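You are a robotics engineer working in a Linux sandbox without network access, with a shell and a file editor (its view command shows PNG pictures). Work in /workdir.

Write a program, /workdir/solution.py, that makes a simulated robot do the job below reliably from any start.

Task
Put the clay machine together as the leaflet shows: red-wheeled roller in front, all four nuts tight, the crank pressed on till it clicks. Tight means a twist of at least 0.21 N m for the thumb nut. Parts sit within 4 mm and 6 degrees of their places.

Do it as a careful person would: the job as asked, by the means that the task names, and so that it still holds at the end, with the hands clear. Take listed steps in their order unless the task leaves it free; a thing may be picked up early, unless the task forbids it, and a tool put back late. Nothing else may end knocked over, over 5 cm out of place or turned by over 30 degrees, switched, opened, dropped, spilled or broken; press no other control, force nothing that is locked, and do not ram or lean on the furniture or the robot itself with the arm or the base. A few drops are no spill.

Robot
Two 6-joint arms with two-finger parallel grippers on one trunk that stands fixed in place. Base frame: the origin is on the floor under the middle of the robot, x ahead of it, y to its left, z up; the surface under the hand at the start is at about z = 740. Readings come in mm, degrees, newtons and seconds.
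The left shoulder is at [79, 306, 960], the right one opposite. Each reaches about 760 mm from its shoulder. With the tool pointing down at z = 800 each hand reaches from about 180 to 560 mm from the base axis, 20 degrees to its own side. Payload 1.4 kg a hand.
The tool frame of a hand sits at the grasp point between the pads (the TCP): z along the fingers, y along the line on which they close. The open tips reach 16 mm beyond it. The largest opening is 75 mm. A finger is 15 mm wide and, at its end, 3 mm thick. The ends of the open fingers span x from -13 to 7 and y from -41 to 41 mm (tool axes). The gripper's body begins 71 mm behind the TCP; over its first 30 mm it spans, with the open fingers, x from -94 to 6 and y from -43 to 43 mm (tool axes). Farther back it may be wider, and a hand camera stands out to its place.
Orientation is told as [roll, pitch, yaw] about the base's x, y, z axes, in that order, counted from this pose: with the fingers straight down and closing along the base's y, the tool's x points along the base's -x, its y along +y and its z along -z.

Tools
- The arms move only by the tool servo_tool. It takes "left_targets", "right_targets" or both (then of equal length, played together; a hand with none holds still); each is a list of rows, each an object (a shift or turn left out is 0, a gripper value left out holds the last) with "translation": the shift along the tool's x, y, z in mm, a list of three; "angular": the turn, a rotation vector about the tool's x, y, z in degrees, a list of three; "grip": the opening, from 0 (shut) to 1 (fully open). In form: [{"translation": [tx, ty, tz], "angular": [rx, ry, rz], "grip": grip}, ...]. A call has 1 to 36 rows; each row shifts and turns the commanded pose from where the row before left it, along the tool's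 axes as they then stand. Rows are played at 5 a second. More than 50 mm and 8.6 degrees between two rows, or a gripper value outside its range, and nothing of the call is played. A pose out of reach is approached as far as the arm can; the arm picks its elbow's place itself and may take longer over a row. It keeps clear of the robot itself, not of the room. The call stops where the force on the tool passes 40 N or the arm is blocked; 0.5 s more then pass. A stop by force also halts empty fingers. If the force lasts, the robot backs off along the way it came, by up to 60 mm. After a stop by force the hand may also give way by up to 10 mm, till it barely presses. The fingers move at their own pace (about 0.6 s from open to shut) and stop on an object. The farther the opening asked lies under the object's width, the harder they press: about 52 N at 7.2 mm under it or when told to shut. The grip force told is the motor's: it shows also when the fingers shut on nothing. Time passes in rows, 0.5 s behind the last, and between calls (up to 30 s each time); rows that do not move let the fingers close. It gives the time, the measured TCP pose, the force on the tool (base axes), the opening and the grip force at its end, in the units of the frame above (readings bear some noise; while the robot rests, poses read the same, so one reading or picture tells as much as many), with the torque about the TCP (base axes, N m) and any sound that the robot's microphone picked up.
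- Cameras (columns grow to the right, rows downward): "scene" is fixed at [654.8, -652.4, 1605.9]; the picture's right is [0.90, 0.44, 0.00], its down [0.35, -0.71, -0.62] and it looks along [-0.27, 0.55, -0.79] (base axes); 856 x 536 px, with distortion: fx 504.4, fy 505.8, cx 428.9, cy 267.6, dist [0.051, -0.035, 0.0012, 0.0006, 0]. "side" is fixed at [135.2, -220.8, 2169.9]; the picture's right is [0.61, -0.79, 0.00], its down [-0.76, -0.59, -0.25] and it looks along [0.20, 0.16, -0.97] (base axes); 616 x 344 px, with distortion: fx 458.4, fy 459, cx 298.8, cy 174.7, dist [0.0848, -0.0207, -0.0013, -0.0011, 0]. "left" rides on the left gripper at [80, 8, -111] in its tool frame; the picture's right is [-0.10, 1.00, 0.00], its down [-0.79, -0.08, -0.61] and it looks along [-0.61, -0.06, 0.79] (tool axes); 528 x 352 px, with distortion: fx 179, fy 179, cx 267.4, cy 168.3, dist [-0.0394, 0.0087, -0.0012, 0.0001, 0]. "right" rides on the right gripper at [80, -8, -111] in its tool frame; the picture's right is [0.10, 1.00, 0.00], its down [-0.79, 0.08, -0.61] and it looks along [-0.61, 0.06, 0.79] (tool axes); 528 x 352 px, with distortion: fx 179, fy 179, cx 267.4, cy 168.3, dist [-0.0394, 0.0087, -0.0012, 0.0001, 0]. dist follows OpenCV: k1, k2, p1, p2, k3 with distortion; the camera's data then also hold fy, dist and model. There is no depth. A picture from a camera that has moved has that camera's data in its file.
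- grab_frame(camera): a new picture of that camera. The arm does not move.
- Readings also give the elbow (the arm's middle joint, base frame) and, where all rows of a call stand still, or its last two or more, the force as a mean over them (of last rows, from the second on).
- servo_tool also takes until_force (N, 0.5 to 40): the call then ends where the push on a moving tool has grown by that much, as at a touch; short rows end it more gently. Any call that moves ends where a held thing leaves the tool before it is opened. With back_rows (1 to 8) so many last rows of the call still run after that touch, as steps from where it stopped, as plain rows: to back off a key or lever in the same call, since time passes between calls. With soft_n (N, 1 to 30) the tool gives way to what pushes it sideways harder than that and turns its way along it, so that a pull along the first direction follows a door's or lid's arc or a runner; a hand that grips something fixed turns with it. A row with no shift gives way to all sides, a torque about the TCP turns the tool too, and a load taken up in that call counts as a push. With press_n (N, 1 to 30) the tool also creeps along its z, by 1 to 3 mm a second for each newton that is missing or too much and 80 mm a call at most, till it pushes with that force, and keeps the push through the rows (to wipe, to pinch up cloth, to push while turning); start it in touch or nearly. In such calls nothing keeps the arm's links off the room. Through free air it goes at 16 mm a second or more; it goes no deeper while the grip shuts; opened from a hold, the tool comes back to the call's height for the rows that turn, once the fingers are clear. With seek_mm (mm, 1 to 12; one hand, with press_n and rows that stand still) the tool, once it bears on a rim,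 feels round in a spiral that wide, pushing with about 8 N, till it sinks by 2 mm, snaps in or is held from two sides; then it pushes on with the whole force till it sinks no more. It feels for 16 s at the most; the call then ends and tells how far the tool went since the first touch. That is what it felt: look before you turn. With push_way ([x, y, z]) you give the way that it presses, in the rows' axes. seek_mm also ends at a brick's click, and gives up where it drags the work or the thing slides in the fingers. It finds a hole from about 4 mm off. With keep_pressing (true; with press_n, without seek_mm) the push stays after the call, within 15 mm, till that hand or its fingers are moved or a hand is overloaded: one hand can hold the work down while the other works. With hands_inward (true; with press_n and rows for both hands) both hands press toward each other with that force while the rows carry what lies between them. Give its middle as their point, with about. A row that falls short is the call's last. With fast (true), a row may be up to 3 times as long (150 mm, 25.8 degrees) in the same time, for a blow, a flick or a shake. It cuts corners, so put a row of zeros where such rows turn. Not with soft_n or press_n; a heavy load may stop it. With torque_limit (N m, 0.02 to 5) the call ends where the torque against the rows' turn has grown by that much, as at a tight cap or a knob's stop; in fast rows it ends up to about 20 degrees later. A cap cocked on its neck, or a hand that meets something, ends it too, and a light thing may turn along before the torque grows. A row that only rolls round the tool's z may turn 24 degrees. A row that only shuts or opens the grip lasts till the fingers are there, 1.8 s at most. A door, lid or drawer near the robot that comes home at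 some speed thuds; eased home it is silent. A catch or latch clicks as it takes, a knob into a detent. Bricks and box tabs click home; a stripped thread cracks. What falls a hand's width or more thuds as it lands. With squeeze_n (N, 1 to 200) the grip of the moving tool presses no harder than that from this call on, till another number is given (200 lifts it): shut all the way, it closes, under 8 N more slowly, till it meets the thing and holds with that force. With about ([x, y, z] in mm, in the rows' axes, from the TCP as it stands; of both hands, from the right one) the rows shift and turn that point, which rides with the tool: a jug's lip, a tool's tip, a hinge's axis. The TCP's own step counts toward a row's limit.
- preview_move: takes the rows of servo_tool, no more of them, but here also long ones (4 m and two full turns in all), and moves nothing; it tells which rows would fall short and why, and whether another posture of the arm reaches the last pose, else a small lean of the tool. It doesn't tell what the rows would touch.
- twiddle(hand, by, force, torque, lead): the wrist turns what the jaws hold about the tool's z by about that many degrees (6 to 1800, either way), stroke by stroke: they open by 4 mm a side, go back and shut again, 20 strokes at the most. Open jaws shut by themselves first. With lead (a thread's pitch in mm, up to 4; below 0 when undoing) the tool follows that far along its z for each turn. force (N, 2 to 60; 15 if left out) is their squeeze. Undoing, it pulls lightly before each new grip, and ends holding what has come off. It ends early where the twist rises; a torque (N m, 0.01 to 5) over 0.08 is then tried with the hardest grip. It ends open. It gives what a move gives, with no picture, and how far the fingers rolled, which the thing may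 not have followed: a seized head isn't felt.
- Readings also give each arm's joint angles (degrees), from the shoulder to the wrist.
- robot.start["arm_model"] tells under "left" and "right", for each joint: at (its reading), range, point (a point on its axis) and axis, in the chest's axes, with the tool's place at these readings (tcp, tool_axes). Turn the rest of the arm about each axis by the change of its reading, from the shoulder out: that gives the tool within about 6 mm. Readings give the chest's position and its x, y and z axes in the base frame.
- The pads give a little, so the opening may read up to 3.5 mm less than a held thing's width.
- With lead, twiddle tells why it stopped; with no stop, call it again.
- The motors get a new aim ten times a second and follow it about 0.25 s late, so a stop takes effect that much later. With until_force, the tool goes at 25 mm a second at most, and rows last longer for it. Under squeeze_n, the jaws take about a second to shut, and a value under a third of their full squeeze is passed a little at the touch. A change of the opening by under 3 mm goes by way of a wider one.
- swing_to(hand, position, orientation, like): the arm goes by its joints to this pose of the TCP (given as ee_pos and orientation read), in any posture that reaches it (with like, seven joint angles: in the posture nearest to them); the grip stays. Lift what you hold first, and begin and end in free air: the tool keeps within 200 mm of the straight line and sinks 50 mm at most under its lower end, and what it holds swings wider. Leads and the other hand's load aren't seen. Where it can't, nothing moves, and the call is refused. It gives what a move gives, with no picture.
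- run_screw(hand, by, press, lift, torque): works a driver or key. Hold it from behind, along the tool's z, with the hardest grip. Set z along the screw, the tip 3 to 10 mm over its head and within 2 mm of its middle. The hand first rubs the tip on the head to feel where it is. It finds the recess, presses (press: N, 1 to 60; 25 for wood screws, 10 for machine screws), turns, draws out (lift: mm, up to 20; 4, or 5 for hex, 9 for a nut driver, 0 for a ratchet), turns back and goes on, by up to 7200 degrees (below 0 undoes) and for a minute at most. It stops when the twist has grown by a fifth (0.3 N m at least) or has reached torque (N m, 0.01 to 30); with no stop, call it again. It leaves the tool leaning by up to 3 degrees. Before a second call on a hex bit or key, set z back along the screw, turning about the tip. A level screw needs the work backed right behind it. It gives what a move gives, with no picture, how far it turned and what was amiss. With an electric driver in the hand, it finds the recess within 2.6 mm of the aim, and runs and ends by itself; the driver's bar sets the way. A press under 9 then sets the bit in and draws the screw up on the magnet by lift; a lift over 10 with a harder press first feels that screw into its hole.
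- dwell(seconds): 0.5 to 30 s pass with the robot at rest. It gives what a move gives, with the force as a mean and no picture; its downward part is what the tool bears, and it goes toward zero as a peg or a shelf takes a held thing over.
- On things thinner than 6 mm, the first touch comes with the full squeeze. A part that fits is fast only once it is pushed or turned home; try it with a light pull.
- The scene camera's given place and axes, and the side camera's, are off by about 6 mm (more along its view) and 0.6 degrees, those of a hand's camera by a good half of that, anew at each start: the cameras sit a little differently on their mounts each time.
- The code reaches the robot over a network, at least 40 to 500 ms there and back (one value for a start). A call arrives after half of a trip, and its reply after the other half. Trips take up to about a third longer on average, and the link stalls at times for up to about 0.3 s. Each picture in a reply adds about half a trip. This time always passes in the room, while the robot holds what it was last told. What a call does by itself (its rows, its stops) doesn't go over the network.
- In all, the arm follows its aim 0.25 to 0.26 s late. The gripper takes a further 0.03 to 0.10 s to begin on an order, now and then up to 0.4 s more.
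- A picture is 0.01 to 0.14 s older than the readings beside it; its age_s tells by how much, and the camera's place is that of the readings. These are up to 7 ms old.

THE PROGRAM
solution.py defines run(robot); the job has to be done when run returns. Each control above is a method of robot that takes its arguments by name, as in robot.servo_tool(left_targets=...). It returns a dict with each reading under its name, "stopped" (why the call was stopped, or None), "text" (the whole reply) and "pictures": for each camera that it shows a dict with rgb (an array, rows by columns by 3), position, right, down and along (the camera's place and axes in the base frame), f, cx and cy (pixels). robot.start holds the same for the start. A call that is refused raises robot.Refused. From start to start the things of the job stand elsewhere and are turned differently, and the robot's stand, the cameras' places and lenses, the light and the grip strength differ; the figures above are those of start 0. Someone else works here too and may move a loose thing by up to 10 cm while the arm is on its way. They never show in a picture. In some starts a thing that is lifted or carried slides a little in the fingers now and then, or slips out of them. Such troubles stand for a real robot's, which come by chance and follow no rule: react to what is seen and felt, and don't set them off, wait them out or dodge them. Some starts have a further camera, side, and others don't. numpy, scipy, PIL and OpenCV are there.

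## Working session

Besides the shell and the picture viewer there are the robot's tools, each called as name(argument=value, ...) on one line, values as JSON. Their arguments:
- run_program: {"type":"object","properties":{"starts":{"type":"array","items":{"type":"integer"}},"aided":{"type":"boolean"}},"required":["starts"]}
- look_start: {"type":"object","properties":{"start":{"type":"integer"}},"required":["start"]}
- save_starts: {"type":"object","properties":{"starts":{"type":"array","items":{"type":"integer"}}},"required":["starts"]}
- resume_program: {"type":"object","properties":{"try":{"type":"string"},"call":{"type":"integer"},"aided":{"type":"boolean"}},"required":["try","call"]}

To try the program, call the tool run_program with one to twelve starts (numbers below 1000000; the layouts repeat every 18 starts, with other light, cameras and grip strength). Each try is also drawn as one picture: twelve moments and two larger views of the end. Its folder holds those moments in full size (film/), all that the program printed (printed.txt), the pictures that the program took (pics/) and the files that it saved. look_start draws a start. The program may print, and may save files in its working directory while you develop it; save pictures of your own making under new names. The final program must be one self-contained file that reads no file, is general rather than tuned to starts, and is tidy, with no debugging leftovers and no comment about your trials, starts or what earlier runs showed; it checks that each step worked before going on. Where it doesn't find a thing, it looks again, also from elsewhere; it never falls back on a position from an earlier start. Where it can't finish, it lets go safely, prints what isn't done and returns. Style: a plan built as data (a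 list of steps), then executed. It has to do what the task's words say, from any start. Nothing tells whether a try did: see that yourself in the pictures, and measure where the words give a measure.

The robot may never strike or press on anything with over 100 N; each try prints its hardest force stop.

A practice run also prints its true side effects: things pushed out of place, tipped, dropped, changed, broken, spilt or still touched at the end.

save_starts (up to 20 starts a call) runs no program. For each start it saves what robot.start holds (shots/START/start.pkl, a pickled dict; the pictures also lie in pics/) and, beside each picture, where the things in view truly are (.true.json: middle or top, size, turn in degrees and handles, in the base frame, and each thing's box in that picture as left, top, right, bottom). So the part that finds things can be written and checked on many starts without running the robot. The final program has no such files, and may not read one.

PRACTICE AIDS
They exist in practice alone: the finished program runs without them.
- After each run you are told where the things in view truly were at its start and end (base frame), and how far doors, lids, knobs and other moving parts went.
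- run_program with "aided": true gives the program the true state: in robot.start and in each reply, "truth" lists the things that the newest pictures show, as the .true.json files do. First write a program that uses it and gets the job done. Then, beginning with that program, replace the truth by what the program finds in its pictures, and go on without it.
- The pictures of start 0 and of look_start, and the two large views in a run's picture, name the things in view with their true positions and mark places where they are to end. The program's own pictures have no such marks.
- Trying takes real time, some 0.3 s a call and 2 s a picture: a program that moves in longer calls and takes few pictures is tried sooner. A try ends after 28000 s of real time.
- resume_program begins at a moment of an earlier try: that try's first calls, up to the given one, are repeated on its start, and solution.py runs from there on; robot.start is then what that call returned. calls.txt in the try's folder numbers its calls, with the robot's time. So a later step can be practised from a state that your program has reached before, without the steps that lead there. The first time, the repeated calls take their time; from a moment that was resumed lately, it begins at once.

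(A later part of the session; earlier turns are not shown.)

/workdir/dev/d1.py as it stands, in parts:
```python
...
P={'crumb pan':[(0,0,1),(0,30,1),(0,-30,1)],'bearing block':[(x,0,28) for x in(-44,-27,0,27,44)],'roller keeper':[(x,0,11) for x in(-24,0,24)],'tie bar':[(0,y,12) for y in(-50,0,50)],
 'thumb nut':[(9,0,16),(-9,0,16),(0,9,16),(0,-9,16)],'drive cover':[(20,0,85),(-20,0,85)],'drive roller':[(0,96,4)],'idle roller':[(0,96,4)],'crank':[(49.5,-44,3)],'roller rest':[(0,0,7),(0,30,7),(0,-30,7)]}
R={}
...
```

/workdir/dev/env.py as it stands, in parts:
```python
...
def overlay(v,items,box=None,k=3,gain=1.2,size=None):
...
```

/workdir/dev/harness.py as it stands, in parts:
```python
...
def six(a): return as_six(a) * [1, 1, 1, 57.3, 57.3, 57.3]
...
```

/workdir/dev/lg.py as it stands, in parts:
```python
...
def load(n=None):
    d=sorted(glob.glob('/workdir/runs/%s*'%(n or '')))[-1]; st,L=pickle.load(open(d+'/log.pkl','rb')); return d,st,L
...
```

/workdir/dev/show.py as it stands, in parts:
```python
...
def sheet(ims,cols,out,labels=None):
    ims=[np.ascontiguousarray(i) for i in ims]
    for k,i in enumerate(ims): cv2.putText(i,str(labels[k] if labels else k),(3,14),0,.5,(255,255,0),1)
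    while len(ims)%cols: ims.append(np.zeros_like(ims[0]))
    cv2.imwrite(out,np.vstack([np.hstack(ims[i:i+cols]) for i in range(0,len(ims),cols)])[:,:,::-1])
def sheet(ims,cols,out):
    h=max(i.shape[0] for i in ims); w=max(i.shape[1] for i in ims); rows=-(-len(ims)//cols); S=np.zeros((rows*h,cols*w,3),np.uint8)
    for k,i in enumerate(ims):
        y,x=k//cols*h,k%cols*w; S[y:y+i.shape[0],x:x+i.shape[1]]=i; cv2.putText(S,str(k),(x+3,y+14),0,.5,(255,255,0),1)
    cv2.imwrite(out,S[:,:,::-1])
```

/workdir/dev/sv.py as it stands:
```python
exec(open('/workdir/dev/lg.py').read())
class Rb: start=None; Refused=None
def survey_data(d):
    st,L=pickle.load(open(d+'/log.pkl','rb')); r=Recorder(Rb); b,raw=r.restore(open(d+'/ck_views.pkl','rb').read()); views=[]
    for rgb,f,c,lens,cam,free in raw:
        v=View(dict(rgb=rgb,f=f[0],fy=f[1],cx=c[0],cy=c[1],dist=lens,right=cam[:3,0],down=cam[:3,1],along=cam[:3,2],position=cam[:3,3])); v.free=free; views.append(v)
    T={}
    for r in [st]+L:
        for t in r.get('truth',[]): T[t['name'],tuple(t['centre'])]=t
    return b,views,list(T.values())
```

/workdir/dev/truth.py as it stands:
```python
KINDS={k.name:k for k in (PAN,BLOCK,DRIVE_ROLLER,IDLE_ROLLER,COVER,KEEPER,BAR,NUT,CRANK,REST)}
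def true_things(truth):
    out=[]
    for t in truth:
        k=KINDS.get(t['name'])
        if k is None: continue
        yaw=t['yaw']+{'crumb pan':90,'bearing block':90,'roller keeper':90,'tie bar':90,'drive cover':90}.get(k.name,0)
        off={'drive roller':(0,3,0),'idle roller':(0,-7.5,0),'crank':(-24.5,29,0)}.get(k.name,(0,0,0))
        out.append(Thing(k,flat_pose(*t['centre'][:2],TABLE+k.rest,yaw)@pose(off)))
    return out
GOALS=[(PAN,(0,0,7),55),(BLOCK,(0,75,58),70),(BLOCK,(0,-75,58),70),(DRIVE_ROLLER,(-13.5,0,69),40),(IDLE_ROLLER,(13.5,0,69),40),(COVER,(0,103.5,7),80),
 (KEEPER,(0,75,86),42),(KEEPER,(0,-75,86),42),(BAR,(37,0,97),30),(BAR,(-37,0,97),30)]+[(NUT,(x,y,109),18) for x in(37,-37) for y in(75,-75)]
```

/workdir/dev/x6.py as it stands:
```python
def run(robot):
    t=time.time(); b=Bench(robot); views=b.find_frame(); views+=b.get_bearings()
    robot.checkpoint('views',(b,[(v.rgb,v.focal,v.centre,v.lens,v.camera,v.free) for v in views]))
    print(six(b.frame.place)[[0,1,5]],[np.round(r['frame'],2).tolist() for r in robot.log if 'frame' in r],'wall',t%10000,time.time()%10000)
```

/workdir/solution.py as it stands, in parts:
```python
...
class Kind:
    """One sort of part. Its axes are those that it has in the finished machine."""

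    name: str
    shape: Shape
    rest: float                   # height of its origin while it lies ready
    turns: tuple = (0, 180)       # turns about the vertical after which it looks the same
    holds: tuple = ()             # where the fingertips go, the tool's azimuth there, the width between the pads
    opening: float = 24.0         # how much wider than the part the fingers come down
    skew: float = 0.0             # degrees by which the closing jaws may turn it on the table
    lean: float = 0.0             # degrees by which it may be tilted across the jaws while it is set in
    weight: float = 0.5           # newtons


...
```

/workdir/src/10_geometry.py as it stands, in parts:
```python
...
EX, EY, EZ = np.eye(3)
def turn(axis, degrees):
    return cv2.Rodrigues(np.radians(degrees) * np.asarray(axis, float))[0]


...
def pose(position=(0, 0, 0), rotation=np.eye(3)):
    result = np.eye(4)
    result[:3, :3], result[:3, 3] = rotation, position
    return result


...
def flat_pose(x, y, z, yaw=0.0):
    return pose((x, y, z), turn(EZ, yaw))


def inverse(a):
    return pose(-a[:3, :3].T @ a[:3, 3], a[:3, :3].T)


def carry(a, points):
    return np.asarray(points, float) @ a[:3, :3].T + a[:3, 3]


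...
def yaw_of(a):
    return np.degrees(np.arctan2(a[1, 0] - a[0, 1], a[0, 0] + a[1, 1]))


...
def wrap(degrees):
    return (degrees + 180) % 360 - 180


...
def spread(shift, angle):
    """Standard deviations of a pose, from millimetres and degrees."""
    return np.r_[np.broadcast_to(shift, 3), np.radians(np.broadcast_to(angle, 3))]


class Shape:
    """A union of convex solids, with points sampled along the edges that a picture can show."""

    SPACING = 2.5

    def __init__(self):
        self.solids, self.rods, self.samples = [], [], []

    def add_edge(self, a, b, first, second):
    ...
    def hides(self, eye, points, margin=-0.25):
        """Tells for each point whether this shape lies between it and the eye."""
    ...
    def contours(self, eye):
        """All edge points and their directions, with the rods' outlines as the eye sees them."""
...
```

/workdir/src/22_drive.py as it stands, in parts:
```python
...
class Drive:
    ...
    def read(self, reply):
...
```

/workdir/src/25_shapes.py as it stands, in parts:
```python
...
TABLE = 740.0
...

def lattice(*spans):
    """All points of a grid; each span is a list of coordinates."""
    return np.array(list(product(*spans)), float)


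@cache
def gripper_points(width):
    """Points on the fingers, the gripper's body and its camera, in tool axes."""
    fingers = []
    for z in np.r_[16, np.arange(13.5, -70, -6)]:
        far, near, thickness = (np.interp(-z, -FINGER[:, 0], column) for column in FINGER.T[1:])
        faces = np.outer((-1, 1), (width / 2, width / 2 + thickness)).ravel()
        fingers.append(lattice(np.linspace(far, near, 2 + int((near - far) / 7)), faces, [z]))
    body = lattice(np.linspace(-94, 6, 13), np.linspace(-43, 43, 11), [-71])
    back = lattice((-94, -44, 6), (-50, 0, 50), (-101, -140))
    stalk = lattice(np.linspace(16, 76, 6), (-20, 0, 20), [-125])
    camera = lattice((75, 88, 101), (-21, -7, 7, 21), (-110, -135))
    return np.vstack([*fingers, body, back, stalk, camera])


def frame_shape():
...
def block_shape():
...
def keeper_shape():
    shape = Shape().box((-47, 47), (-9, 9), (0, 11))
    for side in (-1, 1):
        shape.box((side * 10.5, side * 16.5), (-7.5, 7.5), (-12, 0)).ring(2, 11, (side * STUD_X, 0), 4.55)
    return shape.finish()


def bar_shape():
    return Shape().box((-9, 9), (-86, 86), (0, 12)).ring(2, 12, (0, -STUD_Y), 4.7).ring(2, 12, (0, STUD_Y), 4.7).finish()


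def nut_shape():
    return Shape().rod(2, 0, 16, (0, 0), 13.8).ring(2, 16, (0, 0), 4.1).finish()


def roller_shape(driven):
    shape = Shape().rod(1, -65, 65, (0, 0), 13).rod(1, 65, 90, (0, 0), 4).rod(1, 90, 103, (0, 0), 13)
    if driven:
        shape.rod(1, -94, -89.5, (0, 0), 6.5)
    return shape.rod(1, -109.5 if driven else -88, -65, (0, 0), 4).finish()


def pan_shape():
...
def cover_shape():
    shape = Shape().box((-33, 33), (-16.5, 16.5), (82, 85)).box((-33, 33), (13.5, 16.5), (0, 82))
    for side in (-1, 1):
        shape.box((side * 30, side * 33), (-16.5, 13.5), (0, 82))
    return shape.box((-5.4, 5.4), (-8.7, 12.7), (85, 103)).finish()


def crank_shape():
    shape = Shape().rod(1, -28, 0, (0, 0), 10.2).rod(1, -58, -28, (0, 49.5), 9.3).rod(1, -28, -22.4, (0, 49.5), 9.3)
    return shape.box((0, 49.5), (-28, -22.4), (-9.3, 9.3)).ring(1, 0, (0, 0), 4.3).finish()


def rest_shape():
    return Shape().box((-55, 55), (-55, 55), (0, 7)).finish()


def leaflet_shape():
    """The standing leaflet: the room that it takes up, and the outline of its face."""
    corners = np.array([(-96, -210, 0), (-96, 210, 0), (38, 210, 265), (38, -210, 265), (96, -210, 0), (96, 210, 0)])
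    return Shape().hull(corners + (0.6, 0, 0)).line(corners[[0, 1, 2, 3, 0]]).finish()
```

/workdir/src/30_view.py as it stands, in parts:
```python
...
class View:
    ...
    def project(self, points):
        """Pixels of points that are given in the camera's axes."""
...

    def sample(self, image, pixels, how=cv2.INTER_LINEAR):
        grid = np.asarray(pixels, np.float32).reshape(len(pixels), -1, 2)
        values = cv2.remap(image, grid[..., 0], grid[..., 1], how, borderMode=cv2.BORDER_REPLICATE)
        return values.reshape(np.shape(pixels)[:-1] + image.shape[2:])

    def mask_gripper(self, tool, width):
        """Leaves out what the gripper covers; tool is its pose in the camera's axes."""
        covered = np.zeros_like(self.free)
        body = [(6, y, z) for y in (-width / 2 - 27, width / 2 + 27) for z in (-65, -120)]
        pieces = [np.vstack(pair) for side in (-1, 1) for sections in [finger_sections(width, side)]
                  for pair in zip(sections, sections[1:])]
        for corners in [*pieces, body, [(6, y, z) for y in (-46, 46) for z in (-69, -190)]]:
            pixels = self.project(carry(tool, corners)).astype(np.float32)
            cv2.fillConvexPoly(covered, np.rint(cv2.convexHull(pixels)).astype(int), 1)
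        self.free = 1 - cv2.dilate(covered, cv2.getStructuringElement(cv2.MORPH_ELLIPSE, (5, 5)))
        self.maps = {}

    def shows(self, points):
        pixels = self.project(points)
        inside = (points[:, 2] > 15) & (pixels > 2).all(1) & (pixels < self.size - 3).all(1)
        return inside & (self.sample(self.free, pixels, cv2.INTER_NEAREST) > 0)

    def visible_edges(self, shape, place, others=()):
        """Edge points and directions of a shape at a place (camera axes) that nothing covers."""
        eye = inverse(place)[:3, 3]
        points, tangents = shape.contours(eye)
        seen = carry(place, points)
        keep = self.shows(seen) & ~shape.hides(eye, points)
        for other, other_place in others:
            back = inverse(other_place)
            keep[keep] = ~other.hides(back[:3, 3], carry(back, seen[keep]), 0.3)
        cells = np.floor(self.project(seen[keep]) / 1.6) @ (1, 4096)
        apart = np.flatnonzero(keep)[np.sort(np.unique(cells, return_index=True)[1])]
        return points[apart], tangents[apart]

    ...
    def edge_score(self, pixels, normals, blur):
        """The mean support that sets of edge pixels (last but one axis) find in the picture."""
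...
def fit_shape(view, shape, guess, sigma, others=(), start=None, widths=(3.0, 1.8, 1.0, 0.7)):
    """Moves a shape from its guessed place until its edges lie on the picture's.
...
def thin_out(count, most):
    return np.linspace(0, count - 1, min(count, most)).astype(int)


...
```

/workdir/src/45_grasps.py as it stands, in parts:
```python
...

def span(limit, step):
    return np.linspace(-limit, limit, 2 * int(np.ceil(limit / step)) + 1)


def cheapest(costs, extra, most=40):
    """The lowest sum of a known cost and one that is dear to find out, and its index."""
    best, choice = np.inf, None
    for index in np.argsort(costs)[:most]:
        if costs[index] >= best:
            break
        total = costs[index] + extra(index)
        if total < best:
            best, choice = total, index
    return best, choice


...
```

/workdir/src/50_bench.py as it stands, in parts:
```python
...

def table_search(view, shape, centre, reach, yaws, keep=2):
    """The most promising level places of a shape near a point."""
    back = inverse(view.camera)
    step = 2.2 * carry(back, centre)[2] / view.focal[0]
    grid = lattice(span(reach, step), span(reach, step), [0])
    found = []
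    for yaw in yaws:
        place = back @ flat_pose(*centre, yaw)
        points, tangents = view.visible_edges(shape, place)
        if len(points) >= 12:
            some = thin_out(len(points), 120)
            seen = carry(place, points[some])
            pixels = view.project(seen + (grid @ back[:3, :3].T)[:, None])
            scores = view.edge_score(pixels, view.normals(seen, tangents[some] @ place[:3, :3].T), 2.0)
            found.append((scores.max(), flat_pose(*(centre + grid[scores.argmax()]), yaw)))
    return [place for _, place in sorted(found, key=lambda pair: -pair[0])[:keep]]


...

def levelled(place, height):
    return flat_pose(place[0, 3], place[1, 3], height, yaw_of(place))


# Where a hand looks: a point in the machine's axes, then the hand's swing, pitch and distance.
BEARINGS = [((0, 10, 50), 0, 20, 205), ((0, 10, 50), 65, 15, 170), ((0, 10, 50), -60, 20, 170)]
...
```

```bash
cd /workdir && cat > src/27_parts.py <<'E'
@dataclass(eq=False)
class Kind:
    """One sort of part. Its axes are those that it has in the finished machine."""

    name: str
    shape: Shape
    count: int = 1
    rest: float = 0.0             # height of its origin while it lies ready
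    top: float = 0.0              # height of the outline by which it is found
    paint: tuple = ("grey", ())   # its telling colour, and spots that have it
    turns: tuple = (0, 180)       # turns about the vertical after which it looks the same
    holds: tuple = ()             # where the fingertips go, the tool's azimuth there, the width between the pads
    opening: float = 24.0         # how much wider than the part the fingers come down
    skew: float = 0.0             # degrees by which the closing jaws may turn it on the table
    lean: float = 0.0             # degrees by which it may be tilted across the jaws while it is set in
    weight: float = 0.5           # newtons


def holds(spots, azimuths, width):
    return tuple((spot, azimuth, width) for spot in spots for azimuth in azimuths)


ALONG, ACROSS = (0, 180), (-90, 90)
WHEEL = lattice((-5, 5), (94, 99), [4])
FRAME = Kind("frame", frame_shape())
LEAFLET = Kind("leaflet", leaflet_shape())
PAN = Kind("crumb pan", pan_shape(), top=20, paint=("grey", lattice((-15, 15), (-45, 0, 45), [20])),
           holds=holds([(0, y, 5) for y in (0, -20, 20)], ACROSS, 55), lean=8)
BLOCK = Kind("bearing block", block_shape(), 2, top=28, paint=("pale", lattice((-27, -3, 3, 27), (-4, 4), [28])),
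             holds=holds([(0, 0, 4)], ALONG, 18), skew=45)
DRIVE_ROLLER = Kind("drive roller", roller_shape(True), rest=20, paint=("red", WHEEL), turns=(0,),
                    holds=holds([(0, 0, -8)], ACROSS, 26), lean=16, weight=2)
IDLE_ROLLER = Kind("idle roller", roller_shape(False), rest=20, paint=("blue", WHEEL), turns=(0,),
                   holds=holds([(0, 0, -7)], ACROSS, 26), lean=16, weight=2)
COVER = Kind("drive cover", cover_shape(), top=85, paint=("teal", lattice((-26, -16, 16, 26), (-8, 8), [85])), turns=(0,),
             holds=holds([(0, 2, 88)], ALONG, 21.4) + holds([(0, 2, 88)], ACROSS, 10.8), skew=15)
KEEPER = Kind("roller keeper", keeper_shape(), 2, rest=12, top=11, paint=("dark", lattice(span(26, 13), (-4, 4), [11])),
              holds=holds([(0, 0, -1)], ALONG, 18), skew=45)
BAR = Kind("tie bar", bar_shape(), 2, top=12, paint=("grey", lattice((-4, 4), span(60, 30), [12])),
           holds=holds([(0, y, 1.5) for y in (0, -25, 25)], ACROSS, 18), skew=35, lean=16)
NUT = Kind("thumb nut", nut_shape(), 4, top=16, paint=("brass", lattice((-6, 6), (-6, 6), [16])),
           turns=tuple(range(0, 360, 15)), holds=holds([(0, 0, 3)], (0,), 27.6))
CRANK = Kind("crank", crank_shape(), rest=10.2, paint=("red", lattice((46, 53), (-36, -44, -52), [3])), turns=(0,),
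             holds=holds([(25, -25.2, -7)], ALONG, 5.6), opening=16, skew=15)
PARTS = PAN, BLOCK, DRIVE_ROLLER, IDLE_ROLLER, COVER, KEEPER, BAR, NUT, CRANK


@dataclass(eq=False)
class Thing:
    kind: Kind
    place: np.ndarray
    fitted: bool = False

    def gap(self, points):
        return self.kind.shape.gap(carry(inverse(self.place), points))

    def distance(self, place):
        return np.linalg.norm(self.place[:3, 3] - place[:3, 3])

    def points(self):
        return carry(self.place, self.kind.shape.points)

    def overlaps(self, other):
        return self.distance(other.place) < 330 and min(self.gap(other.points()), other.gap(self.points())) < -1
E
python - <<'E'
p='/workdir/src/45_grasps.py'; s=open(p).read()
old=s[s.index("def span(limit"):s.index("def cheapest")]; s=s.replace(old,''); open(p,'w').write(s)
p='/workdir/src/25_shapes.py'; s=open(p).read()
lat=s[s.index("def lattice("):s.index("@cache\ndef gripper_points")]; s=s.replace(lat,'')
s=s.replace(s[s.index("def rest_shape"):s.index("def leaflet_shape")],''); open(p,'w').write(s)
p='/workdir/src/10_geometry.py'; s=open(p).read(); s=s.replace("class Shape:",lat+old+"def levelled(place, height):\n    return flat_pose(place[0, 3], place[1, 3], height, yaw_of(place))\n\n\nclass Shape:"); open(p,'w').write(s)
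p='/workdir/src/50_bench.py'; s=open(p).read()
s=s.replace(s[s.index("def levelled("):s.index("# Where a hand looks")],'')
head=s[s.index("def table_search"):s.index("# Where a hand looks")]; s=s.replace(head,''); open(p,'w').write(s)
open('/workdir/src/35_finding.py','w').write("# ---------------------------------------------------------------- finding things on the table\n\n"+head+'''def leaflet_in(views, frame):
    """The place, behind the frame, at which the leaflet's outline fits the pictures best."""
    centre, yaws = carry(frame, (270, 0, 0)), yaw_of(frame) + span(12, 3)
    places = [place for view in views for place in table_search(view, LEAFLET.shape, centre, 170, yaws, 1)]

    def fits(place):
        return [fit_shape(view, LEAFLET.shape, inverse(view.camera) @ place, spread([6, 6, 2], [0.3, 0.3, 2]))
                for view in views]

    best = max(map(fits, places), key=lambda found: sum(max(fit.support, 0) for fit in found))
    fit, view = max(zip(best, views), key=lambda pair: pair[0].support)
    return levelled(view.camera @ fit.place, TABLE)


def ramp(values, low, high):
    return np.clip((values - low) / (high - low), 0, 1)


def tints_of(view, frame):
    """How clearly each pixel has each of the parts' colours, judged against the table's."""
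    logs = np.log(cv2.GaussianBlur(view.rgb.astype(np.float32), (0, 0), 0.6) + 8)
    ground = carry(inverse(view.camera) @ frame, lattice(np.arange(-220, 170, 8), span(450, 8), [0]))
    ground = ground[view.shows(ground)]
    table = view.sample(logs, view.project(ground)) if len(ground) > 30 else logs[view.free > 0]
    red, green, blue = np.moveaxis(logs - np.median(table, axis=0), -1, 0)
    light, warm, yellow = (red + green + blue) / 3, red - green, green - blue
    plain = ramp(abs(warm), 0.25, 0.12) * ramp(abs(yellow + 0.04), 0.3, 0.16)
    return {"red": ramp(warm, 0.35, 0.6), "blue": ramp(yellow, -0.22, -0.42), "brass": ramp(yellow, 0.32, 0.48),
            "teal": ramp(warm, -0.25, -0.42) * ramp(yellow, -0.35, -0.2), "dark": plain * ramp(light, -0.35, -0.6),
            "pale": plain * ramp(light, -0.1, 0.15), "grey": plain * ramp(light, -1.0, -0.6)}


def paint_share(view, kind, place):
    """How well the picture has a part's colour where the part would be (camera axes)."""
    spots = carry(place, kind.paint[1])
    spots = spots[view.shows(spots)]
    return view.sample(view.tints[kind.paint[0]], view.project(spots)).mean() if len(spots) else 0.5


@cache
def outline_of(kind):
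    """Points and directions of a part's outline as it is seen from above."""
    eye = np.array([0, 0, 5000.0])
    points, tangents = kind.shape.contours(eye)
    keep = (abs(points[:, 2] - kind.top) < 1) & (abs(tangents[:, 2]) < 0.5) & ~kind.shape.hides(eye, points)
    some = np.flatnonzero(keep)[thin_out(keep.sum(), 48)]
    return points[some], tangents[some]


def likely_places(view, kind, area, reach):
    """Slides a part's outline and colour over the table as the picture shows it; gives the best level places.

    The search covers reach (x, y) millimetres to either side of the pose area.
    """
    cell, pad = 3, 38
    rows, columns = (2 * (np.array(reach) // cell + pad) + 1).astype(int)
    grid = lattice((np.arange(rows) - rows // 2) * cell, (np.arange(columns) - columns // 2) * cell, [kind.rest + kind.top])
    plane = inverse(view.camera) @ area
    seen = carry(plane, grid)
    shown = np.flatnonzero(view.shows(seen) & (np.linalg.norm(seen, axis=1) < 3.6 * view.focal[0]))
    if len(shown) < 100:
        return []
    pixels = view.project(seen[shown])
    slopes = [view.project(seen[shown] + plane[:3, axis]) - pixels for axis in (0, 1)]
    layers = np.zeros((9, rows * columns), np.float32)
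    for way, angle in enumerate(np.arange(8) * np.pi / 8):
        along = np.cos(angle) * slopes[0] + np.sin(angle) * slopes[1]
        layers[way, shown] = view.edge_score(pixels[:, None], along[:, None, ::-1] * [-1, 1], 1.6)
    layers[8, shown] = view.tints[kind.paint[0]][tuple(np.rint(pixels[:, ::-1]).astype(int).T)]
    layers = layers.reshape(9, rows, columns)

    def gather(ways, points):
        total = np.zeros((rows - 2 * pad, columns - 2 * pad), np.float32)
        for way, (i, j) in zip(ways, np.rint(points[:, :2] / cell).astype(int)):
            total += layers[way, pad + i:rows - pad + i, pad + j:columns - pad + j]
        return total / len(points)

    points, tangents = outline_of(kind)
    step = np.degrees(6 / np.linalg.norm(points[:, :2], axis=1).max())
    yaws, scores = np.arange(0, 360 / len(kind.turns), step), []
    for yaw in yaws:
        rotation = turn(EZ, yaw).T
        ways = np.rint(np.arctan2(*(tangents @ rotation)[:, 1::-1].T) * 8 / np.pi).astype(int) % 8
        scores.append((gather(ways, points @ rotation) + 0.05) * gather([8] * len(points), kind.paint[1] @ rotation))
    best, turned = np.max(scores, axis=0), np.argmax(scores, axis=0)
    places = []
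    while len(places) < kind.count + 2 and best.max() > 0.11:
        i, j = np.unravel_index(best.argmax(), best.shape)
        places.append(area @ flat_pose(*grid[(i + pad) * columns + j + pad, :2], kind.rest, yaws[turned[i, j]]))
        best[max(i - 6, 0):i + 7, max(j - 6, 0):j + 7] = 0
    return places


def parts_in(view, kinds, area, reach, standing):
    """Loose parts that a picture seems to show, each with how convincing it is; standing things may hide them."""
    back = inverse(view.camera)
    screens = [(thing.kind.shape, back @ thing.place) for thing in standing]
    for kind in kinds:
        for place in likely_places(view, kind, area, reach):
            if not any(Thing(kind, place).overlaps(thing) for thing in standing):
                fit = max((fit_shape(view, kind.shape, back @ place @ flat_pose(0, 0, 0, flip),
                                     spread([6, 6, 1.5], [0.7, 0.7, 5]), screens)
                           for flip in ((0, 180) if kind is COVER else (0,))), key=lambda fit: fit.support)
                whole = len(view.visible_edges(kind.shape, fit.place, whole=True)[0])
                merit = (fit.score - 0.3) * paint_share(view, kind, fit.place) * min(fit.count / (0.8 * whole + 4), 1) ** 2
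                if merit > 0.04:
                    yield merit, Thing(kind, levelled(view.camera @ fit.place, TABLE + kind.rest))


def alike(a, b):
    """Whether two sightings may be of one and the same part."""
    period = 360 / len(a.kind.turns)
    twist = abs(wrap((yaw_of(a.place) - yaw_of(b.place)) * 360 / period)) * period / 360
    return a.kind is b.kind and a.distance(b.place) < 18 and twist < 12


def agree_on(sightings, wanted):
    """The most convincing parts that do not overlap; wanted gives the number of each kind."""
    groups = []
    for merit, thing in sorted(sightings, key=lambda sighting: -sighting[0]):
        group = next((group for group in groups if alike(group[0][1], thing)), None)
        if group is None:
            groups.append(group := [])
        group.append((merit, thing))
    chosen = []
    for merit, thing in sorted(((sum(merit * 0.6 ** rank for rank, (merit, _) in enumerate(group)), group[0][1])
                                for group in groups), key=lambda pair: -pair[0]):
        thing.merit = merit  # dev
        room = sum(other.kind is thing.kind for other in chosen) < wanted[thing.kind]
        if merit > 0.13 and room and not any(thing.overlaps(other) for other in chosen):
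            chosen.append(thing)
    return chosen
''')
p='/workdir/src/30_view.py'; s=open(p).read()
s=s.replace('''others=()):
        """Edge points and directions of a shape at a place (camera axes) that nothing covers."""''','''others=(), whole=False):
        """Edge points and directions of a shape at a place (camera axes) that nothing covers, or only itself."""''')
s=s.replace("keep = self.shows(seen) & ~shape.hides(eye, points)","keep = (whole | self.shows(seen)) & ~shape.hides(eye, points)")
open(p,'w').write(s)
E
sed -i "s/,CRANK,REST)}/,CRANK)}/" dev/truth.py
cat > dev/d2.py <<'E'
exec(open('/workdir/dev/sv.py').read())
for d in sorted(glob.glob('runs/%s'%sys.argv[1])):
    b,V,T=survey_data(d); true=true_things(T); F=b.frame.place; t0=time.time()
    leaf=leaflet_in(V[:4],F); t1=time.time(); standing=[b.frame,Thing(LEAFLET,leaf)]; S=[]; per=[]
    for v in V:
        v.tints=tints_of(v,F); s=list(parts_in(v,PARTS,F@pose((-20,0,0)),(280,520),standing)); S+=s; per.append(s)
    t2=time.time(); found=agree_on(S,{k:k.count for k in PARTS})
    off=np.median([min((f.place[:3,3]-t.place[:3,3] for t in true if t.kind is f.kind),key=np.linalg.norm) for f in found],0)
    for t in true: t.place=pose(off)@t.place
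    print(d,'t %.1f %.1f'%(t1-t0,t2-t1),'leaf',six(leaf)[[0,1,5]]-[*off[:2],0],[(t['centre'][:2],t['yaw']+90) for t in T if t['name']=='leaflet'],'per view',[sum(any(alike(t,x) for _,x in s) for t in true) for s in per])
    line=[]
    for t in true:
        m=[f for f in found if alike(t,f)]
        line.append('%s %s'%(t.kind.name.split()[-1],'%.2f/%.0f'%(m[0].merit,m[0].distance(t.place)) if m else 'MISSED'))
    print('  ',*line,sep=', ')
    print('   WRONG',[(f.kind.name,six(f.place)[[0,1,5]],round(f.merit,2)) for f in found if not any(alike(t,f) for t in true)],'rivals',[(x.kind.name,round(x.merit,2),round(min(x.distance(t.place) for t in true))) for m,x in sorted(S,key=lambda s:-getattr(s[1],'merit',0)) if hasattr(x,'merit') and not any(alike(t,x) for t in true)][:6])
E
python dev/d2.py '024*'
```

```text
Traceback (most recent call last):
  File "/workdir/dev/d2.py", line 6, in <module>
    v.tints=tints_of(v,F); s=list(parts_in(v,PARTS,F@pose((-20,0,0)),(280,520),standing)); S+=s; per.append(s)
                             ~~~~^^^^^^^^^^^^^^^^^^^^^^^^^^^^^^^^^^^^^^^^^^^^^^^^^^^^^^^^
  File "/workdir/src/35_finding.py", line 134, in parts_in
    for place in likely_places(view, kind, area, reach):
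                 ~~~~~~~~~~~~~^^^^^^^^^^^^^^^^^^^^^^^^^
  File "/workdir/src/35_finding.py", line 95, in likely_places
    shown = np.flatnonzero(view.shows(seen) & (np.linalg.norm(seen, axis=1) < 3.6 * view.focal[0]))
                           ~~~~~~~~~~^^^^^^
  File "/workdir/src/30_view.py", line 58, in shows
    return inside & (self.sample(self.free, pixels, cv2.INTER_NEAREST) > 0)
                     ~~~~~~~~~~~^^^^^^^^^^^^^^^^^^^^^^^^^^^^^^^^^^^^^^
  File "/workdir/src/30_view.py", line 40, in sample
    values = cv2.remap(image, grid[..., 0], grid[..., 1], how, borderMode=cv2.BORDER_REPLICATE)
cv2.error: OpenCV(4.12.0) /io/opencv/modules/imgproc/src/imgwarp.cpp:1713: error: (-215:Assertion failed) dst.cols < SHRT_MAX && dst.rows < SHRT_MAX && src.cols < SHRT_MAX && src.rows < SHRT_MAX in function 'remap'
```

```bash
cd /workdir && python - <<'E'
p='/workdir/src/30_view.py'; s=open(p).read()
old=s[s.index("    def sample(self"):s.index("    def mask_gripper")]
new='''    def sample(self, image, pixels, how=cv2.INTER_LINEAR):
        spots = np.asarray(pixels, np.float32).reshape(-1, 2)
        grid = np.pad(spots, ((0, 64 - len(spots) % 64), (0, 0))).reshape(-1, 64, 2)
        values = cv2.remap(image, grid, None, how, borderMode=cv2.BORDER_REPLICATE).reshape(-1, *image.shape[2:])
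        return values[:len(spots)].reshape(np.shape(pixels)[:-1] + image.shape[2:])

'''
s=s.replace(old,new); open(p,'w').write(s)
p='/workdir/src/10_geometry.py'; s=open(p).read()
s=s.replace("    return np.array(list(product(*spans)), float)","    return np.stack(np.meshgrid(*spans, indexing=\"ij\"), -1).reshape(-1, len(spans)).astype(float)"); open(p,'w').write(s)
E
python dev/d2.py '024*'
```

```text
runs/024_start0 t 5.4 49.2 leaf [847.62 -78.91  -4.26] [([832.0, -80.0], -5.0)] per view [14, 13, 14, 13, 4, 3, 3, 0, 5, 8, 6, 6, 0, 4]
  , pan 0.58/2, block 0.96/1, keeper 0.93/1, bar 1.02/1, block 0.78/0, keeper 1.14/2, bar 0.96/1, roller 0.51/0, roller 0.55/3, cover 0.55/1, crank 0.73/3, nut 0.96/1, nut 0.76/1, nut 0.82/1, nut 0.89/1
   WRONG [] rivals [('tie bar', np.float64(0.42), 23), ('tie bar', np.float64(0.39), 30), ('tie bar', np.float64(0.37), 158), ('tie bar', np.float64(0.34), 99), ('crumb pan', np.float64(0.32), 41), ('bearing block', np.float64(0.31), 40)]
runs/024_start13 t 9.7 69.7 leaf [815.52  62.25  -0.33] [([811.0, 69.0], -3.0)] per view [9, 13, 9, 14, 4, 6, 3, 4, 7, 7, 6, 5, 0, 5]
  , pan 0.73/3, block 0.76/2, keeper 1.07/2, bar 0.89/1, block 0.71/1, keeper 1.12/1, bar 0.23/2, roller 0.63/2, roller 0.54/2, cover 0.72/3, crank 0.51/3, nut 0.80/2, nut 0.73/2, nut 0.62/2, nut 0.90/2
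   WRONG [] rivals [('tie bar', np.float64(0.48), 21), ('tie bar', np.float64(0.44), 28), ('crumb pan', np.float64(0.38), 34), ('roller keeper', np.float64(0.27), 24), ('tie bar', np.float64(0.24), 33), ('roller keeper', np.float64(0.24), 43)]
runs/024_start15 t 7.8 62.3 leaf [816.67 119.28  -0.03] [([814.0, 120.0], 0.0)] per view [10, 12, 12, 14, 7, 5, 4, 1, 6, 8, 6, 5, 0, 6]
  , pan 0.54/4, block 0.72/4, keeper 1.15/1, bar 1.08/2, block 1.00/2, keeper 0.99/2, bar 1.12/2, roller 0.64/3, roller 0.68/3, cover 0.97/5, crank 0.85/1, nut 0.78/3, nut 0.75/1, nut 1.09/1, nut 0.97/1
   WRONG [] rivals [('tie bar', np.float64(0.59), 22), ('crank', np.float64(0.34), 18), ('crumb pan', np.float64(0.32), 35), ('bearing block', np.float64(0.29), 32), ('bearing block', np.float64(0.29), 62), ('bearing block', np.float64(0.28), 39)]
runs/024_start3 t 4.8 30.2 leaf [635.7  678.04  54.57] [([631.0, 671.0], 54.0)] per view [13, 5, 12, 5, 5, 7, 2, 1, 5, 0, 2]
  , pan 0.86/3, block 0.52/1, keeper 0.94/1, bar 0.67/0, block 0.75/1, keeper 0.60/2, bar 0.79/4, roller 0.78/0, roller 0.54/1, cover 0.17/0, crank 0.72/3, nut 0.57/1, nut 0.79/0, nut 0.50/2, nut 0.71/0
   WRONG [] rivals [('tie bar', np.float64(0.46), 29), ('bearing block', np.float64(0.44), 35), ('tie bar', np.float64(0.4), 20), ('tie bar', np.float64(0.4), 20), ('tie bar', np.float64(0.38), 30), ('crank', np.float64(0.37), 18)]
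runs/024_start5 t 4.2 42.9 leaf [811.56   0.05  -0.83] [([791.0, -3.0], -1.0)] per view [1, 13, 1, 13, 1, 0, 0, 1, 0, 0, 1, 0, 0, 1]
  , pan 0.73/1, block 0.63/3, keeper MISSED, bar 1.08/2, block 0.49/2, keeper MISSED, bar MISSED, roller 0.57/1, roller 0.55/0, cover 0.62/3, crank 0.72/5, nut 0.59/2, nut MISSED, nut MISSED, nut 0.66/2
   WRONG [('roller keeper', array([447.19, 144.5 ,  27.55]), np.float64(0.69)), ('thumb nut', array([600.23, 170.54,  -0.08]), np.float64(0.59)), ('thumb nut', array([585.44, 222.2 ,  -0.08]), np.float64(0.57)), ('roller keeper', array([510.4 , 333.84,  -4.19]), np.float64(0.5)), ('tie bar', array([ 560.47, -237.88,  166.82]), np.float64(0.49))] rivals [('roller keeper', np.float64(0.69), 22), ('thumb nut', np.float64(0.59), 24), ('thumb nut', np.float64(0.57), 24), ('thumb nut', np.float64(0.55), 22), ('crumb pan', np.float64(0.5), 21), ('roller keeper', np.float64(0.5), 21)]
runs/024_start9 t 4.0 42.6 leaf [ 862.59 -237.91    1.22] [([845.0, -234.0], 1.0)] per view [6, 0, 7, 0, 2, 5, 2, 1, 5, 9, 6, 3, 0, 2]
  , pan 0.53/3, block 0.30/0, keeper 1.11/1, bar MISSED, block 0.45/2, keeper 0.86/0, bar MISSED, roller 0.14/2, roller 0.62/3, cover 0.64/2, crank 0.50/2, nut 0.24/1, nut 0.67/2, nut 0.31/0, nut 0.60/1
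   WRONG [('tie bar', array([ 759.66, -126.7 , -179.06]), np.float64(0.54)), ('tie bar', array([ 760.99, -193.99,    1.12]), np.float64(0.49))] rivals [('tie bar', np.float64(0.54), 82), ('tie bar', np.float64(0.49), 122), ('tie bar', np.float64(0.35), 94), ('roller keeper', np.float64(0.27), 19), ('roller keeper', np.float64(0.26), 28), ('crumb pan', np.float64(0.26), 20)]
```

```bash
cd /workdir && python - <<'E'
exec(open('/workdir/dev/sv.py').read())
ims=[]
for s in (5,9,0):
    d=f'runs/024_start{s}'; st,L=pickle.load(open(d+'/log.pkl','rb')); b,V,T=survey_data(d)
    for sc,name,pl in next(r['frames'] for r in L if 'frames' in r)[:9]: print(s,name,round(sc,2),six(pl))
    for v in V[2:4]: ims.append(overlay(v,[(FRAME.shape,inverse(v.camera)@b.frame.place)],k=3,size=(160,130)))
sheet(ims,3,'v/a.png')
import cProfile,pstats
v=V[2]; F=b.frame.place; v.tints=tints_of(v,F)
cProfile.run("list(parts_in(v,PARTS,F@pose((-20,0,0)),(280,520),[b.frame,Thing(LEAFLET,F@pose((280,0,0)))]))",'/tmp/p'); pstats.Stats('/tmp/p').sort_stats('cumtime').print_stats(12)
E
```

```text
5 scene 0.67 [575.89  -5.23 740.08   0.15  -0.08  -0.08]
5 scene 0.67 [575.89  -5.21 740.06   0.15  -0.07  -0.08]
5 side 0.4 [559.46 -33.73 740.09  -0.03   0.     0.26]
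5 side 0.4 [559.49 -33.71 740.09  -0.04   0.     0.26]
5 side 0.4 [559.42 -34.11 740.04  -0.05  -0.01   0.25]
5 side 0.38 [560.47 -34.19 739.98  -0.03  -0.04   0.88]
5 scene 0.31 [599.31 -36.14 739.97  -0.18   0.01 -25.09]
5 scene 0.26 [566.58 -62.47 739.89  -0.15  -0.07 -39.84]
5 side 0.15 [720.31 402.13 740.     0.06   0.04  46.41]
9 scene 0.61 [ 566.93 -146.51  740.25    0.36    0.03   -0.2 ]
9 scene 0.6 [ 566.93 -146.49  740.24    0.37    0.02   -0.2 ]
9 scene 0.6 [ 566.98 -146.44  740.22    0.36   -0.02   -0.2 ]
9 scene 0.59 [ 566.98 -146.43  740.21    0.36    0.01   -0.2 ]
9 side 0.58 [ 557.45 -164.83  740.26    0.02    0.      0.29]
9 side 0.58 [ 557.45 -164.83  740.27    0.02    0.01    0.3 ]
9 side 0.58 [ 557.36 -164.8   740.25    0.02    0.      0.38]
9 side 0.58 [ 557.34 -164.8   740.24    0.02    0.      0.39]
9 scene 0.23 [655.11 131.94 739.97   0.01   0.06 -19.88]
0 scene 0.69 [ 548.29 -106.85  739.22    0.12    0.11    0.09]
0 scene 0.69 [ 548.29 -106.88  739.23    0.11    0.11    0.08]
0 scene 0.69 [ 548.32 -106.86  739.23    0.14    0.08    0.07]
0 scene 0.64 [ 548.36 -107.05  739.42    0.12    0.14    0.18]
0 side 0.63 [ 554.38 -114.8   740.04   -0.13    0.03    0.12]
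0 side 0.63 [ 554.39 -114.78  740.05   -0.13    0.03    0.11]
0 side 0.63 [ 554.41 -114.73  740.01   -0.13    0.03    0.11]
0 side 0.63 [ 554.41 -114.71  740.02   -0.14    0.03    0.1 ]
0 side 0.22 [533.28 233.61 740.03  -0.02   0.02 -18.45]
Mon Dec 21 19:38:30 2026    /tmp/p

         257084 function calls (256924 primitive calls) in 4.103 seconds

   Ordered by: cumulative time
   List reduced from 224 to 12 due to restriction <12>

   ncalls  tottime  percall  cumtime  percall filename:lineno(function)
        1    0.000    0.000    4.103    4.103 {built-in method builtins.exec}
        1    0.000    0.000    4.103    4.103 <string>:1(<module>)
       25    0.002    0.000    4.102    0.164 /workdir/src/35_finding.py:129(parts_in)
        9    0.352    0.039    3.002    0.334 /workdir/src/35_finding.py:85(likely_places)
       72    0.412    0.006    1.153    0.016 /workdir/src/30_view.py:108(edge_score)
  303/143    0.000    0.000    0.995    0.007 {built-in method builtins.max}
       58    0.001    0.000    0.995    0.017 /workdir/src/35_finding.py:136(<genexpr>)
       30    0.032    0.001    0.989    0.033 /workdir/src/30_view.py:142(fit_shape)
      958    0.795    0.001    0.807    0.001 /workdir/src/35_finding.py:107(gather)
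      148    0.021    0.000    0.509    0.003 /workdir/src/30_view.py:61(visible_edges)
       72    0.376    0.005    0.480    0.007 /workdir/src/30_view.py:92(edge_maps)
     1108    0.353    0.000    0.441    0.000 /workdir/src/30_view.py:21(project)
```

View /workdir/v/a.png

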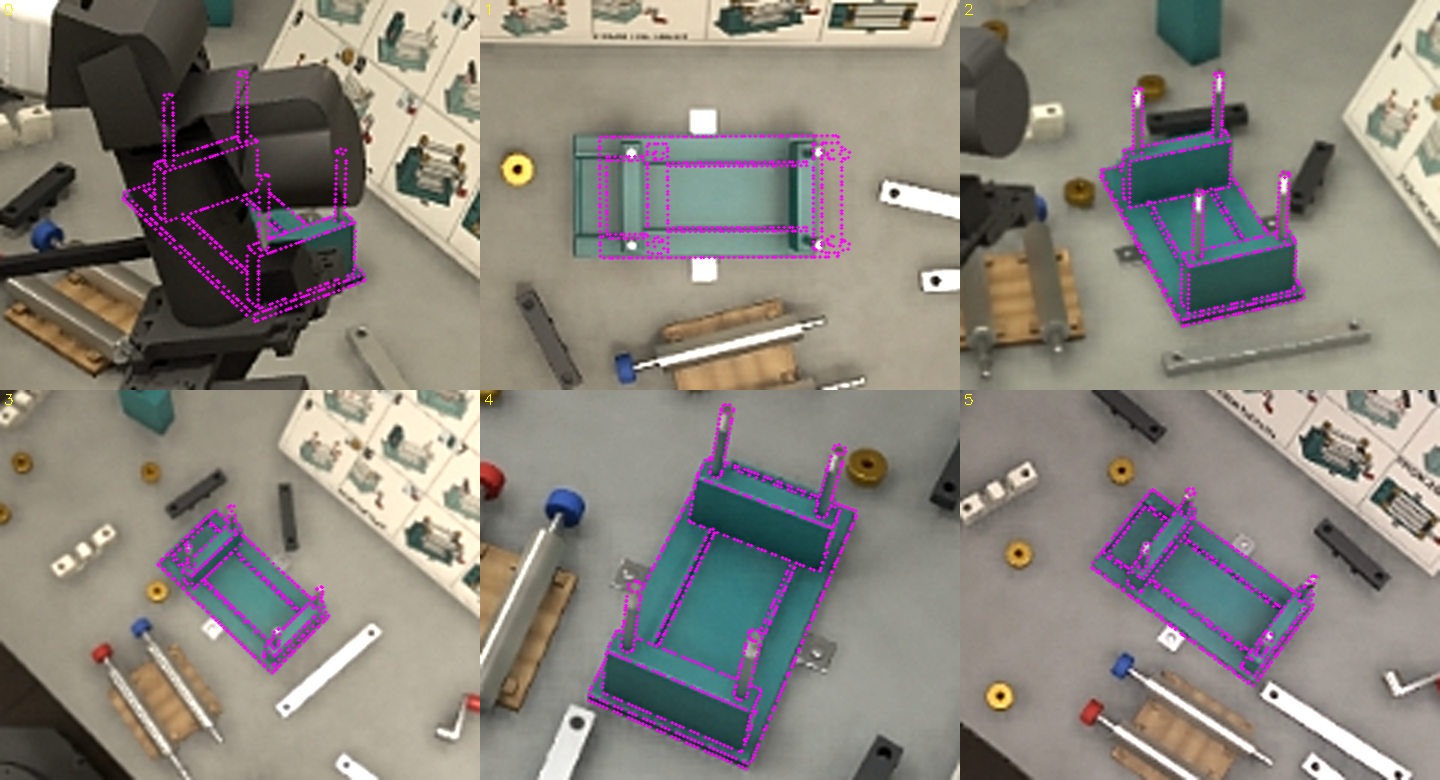

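```bash
cd /workdir && python - <<'E'
exec(open('/workdir/dev/lg.py').read())
for run,name,a,b in (('021','tie bar',188,199),('020','drive roller',68,81),('020','idle roller',95,103)):
    d,st,L=load(run)
    for r in L:
        if a<=r['n']<=b and r['call']=='servo_tool': print(r['n'],r['right_width'],r['right_contact_force'],r['right_ee_pos'],[(t['centre'],t['yaw'],t['tilt'],t['foot_top_z']) for t in r['truth'] if t['name']==name and t['centre'][2]>790])
keys=set()
for d in glob.glob('runs/*/log.pkl'):
    try: st,L=pickle.load(open(d,'rb'))
    except Exception as e: continue
    for r in L:
        for k in r:
            if k not in keys: keys.add(k); print(k,'|',end=' ')
        for l in str(r.get('text','')).splitlines():
            if any(w in l for w in ('sound','thud','click','heard')): print('\n',d,r.get('n'),l)
E
```

```text
189 17.2 [1.7, 0.8, 3.2] [545.2, -6.1, 899.8] [([548.0, -12.0, 874.0], 90.0, 5, [867.0, 881.0])]
190 17.2 [6.3, 2.6, 5.4] [544.9, -5.2, 900.1] [([548.0, -12.0, 874.0], 90.0, 5, [867.0, 881.0])]
191 17.2 [-3.8, -0.8, 1.8] [542.6, -6.1, 899.3] [([546.0, -12.0, 874.0], 90.0, 5, [867.0, 881.0])]
192 17.2 [-0.8, -1.5, 0.5] [543.7, -5.5, 893.9] [([547.0, -11.0, 868.0], 90.0, 5, [861.0, 874.0])]
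193 17.2 [-2.4, 0.1, 0.4] [543.9, -5.0, 881.9] [([547.0, -11.0, 856.0], 90.0, 5, [850.0, 863.0])]
194 17.2 [2.2, 0.3, 4.1] [544.5, -3.5, 880.8] [([547.0, -9.0, 856.0], 90.0, 5, [848.0, 863.0])]
195 17.2 [-0.2, -1.3, 3.0] [543.9, -2.7, 879.3] [([547.0, -9.0, 854.0], 90.0, 4, [846.0, 863.0])]
196 17.2 [4.5, 2.0, 4.8] [544.4, -4.5, 881.2] [([547.0, -11.0, 856.0], 90.0, 4, [849.0, 863.0])]
197 17.2 [5.8, 2.1, 0.8] [544.5, -4.7, 882.2] [([547.0, -11.0, 856.0], 90.0, 4, [849.0, 863.0])]
198 24.1 [7.7, 2.9, 0.8] [544.8, -4.2, 882.4] [([547.0, -10.0, 846.0], 90.0, 0, [840.0, 852.0])]
199 24.1 [2.4, 1.1, 0.0] [544.3, -4.3, 950.7] [([547.0, -10.0, 846.0], 90.0, 0, [840.0, 852.0])]
68 62.5 [0.4, -1.4, 0.5] [227.0, -468.5, 1013.1] []
69 62.5 [0.3, 0.4, -1.3] [227.2, -468.5, 1013.3] []
70 62.5 [0.1, -0.3, 0.1] [227.2, -468.5, 1013.3] []
72 62.5 [-0.1, -0.4, -2.4] [227.2, -468.5, 1013.4] []
73 62.5 [-0.4, -0.1, -0.6] [227.3, -468.6, 1013.5] []
74 62.5 [0.8, -0.4, -0.6] [227.3, -468.6, 1013.6] []
75 62.5 [0.6, -0.4, -1.6] [227.3, -468.6, 1013.7] []
76 62.5 [0.6, -0.5, -1.4] [227.3, -468.6, 1013.7] []
77 62.5 [0.4, -0.3, -0.4] [227.4, -468.7, 1013.8] []
78 62.5 [0.5, 0.3, -0.7] [227.4, -468.7, 1013.8] []
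79 62.5 [-0.2, -0.1, -0.9] [227.4, -468.7, 1013.9] []
80 62.5 [0.5, -0.6, -0.3] [227.4, -468.7, 1014.2] []
95 24.5 [1.2, -0.1, -0.3] [494.0, -0.8, 851.6] []
96 24.5 [0.7, 1.3, 1.8] [495.2, -0.8, 844.8] []
97 24.5 [3.6, 2.3, 4.0] [495.2, -0.0, 842.9] []
98 24.5 [1.8, 1.0, 0.8] [495.7, 1.9, 839.1] []
99 24.5 [-1.3, -1.1, 0.6] [495.4, 1.6, 838.0] []
100 24.5 [1.9, -0.3, 0.0] [495.1, 2.1, 838.4] []
101 31.2 [-5.6, -3.1, -1.0] [494.5, 1.5, 838.0] []
102 31.2 [2.9, 1.6, -0.1] [493.5, 0.4, 906.3] []
stopped | text | time_s | left_ee_pos | left_orientation | left_contact_force | left_ft_torque | left_width | left_grip_force | left_joint angles | left_elbow | right_ee_pos | right_orientation | right_contact_force | right_ft_torque | right_width | right_grip_force | right_joint angles | right_elbow | left joints allow a turn about the tool's z of | chest position | chest axes | truth | pictures | call | args | tag | n | right joints allow a turn about the tool's z of | taken | frames | frame | camera | mount | moved | side | goal | aim | way | before | angles | left_mean force | right_mean force | stops so far | stopped in row 3 (right hand) | left hand out of reach, approached as far as the arm can | part | load | miss | touch | seat | heard | 
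 runs/022_start16/log.pkl 243 heard: thud
stopped in row 17 (left hand) | stopped in row 11 (left hand) | stopped in row 18 (left hand) | stopped in row 15 (left hand) | the left tool went since the first touch | 
```

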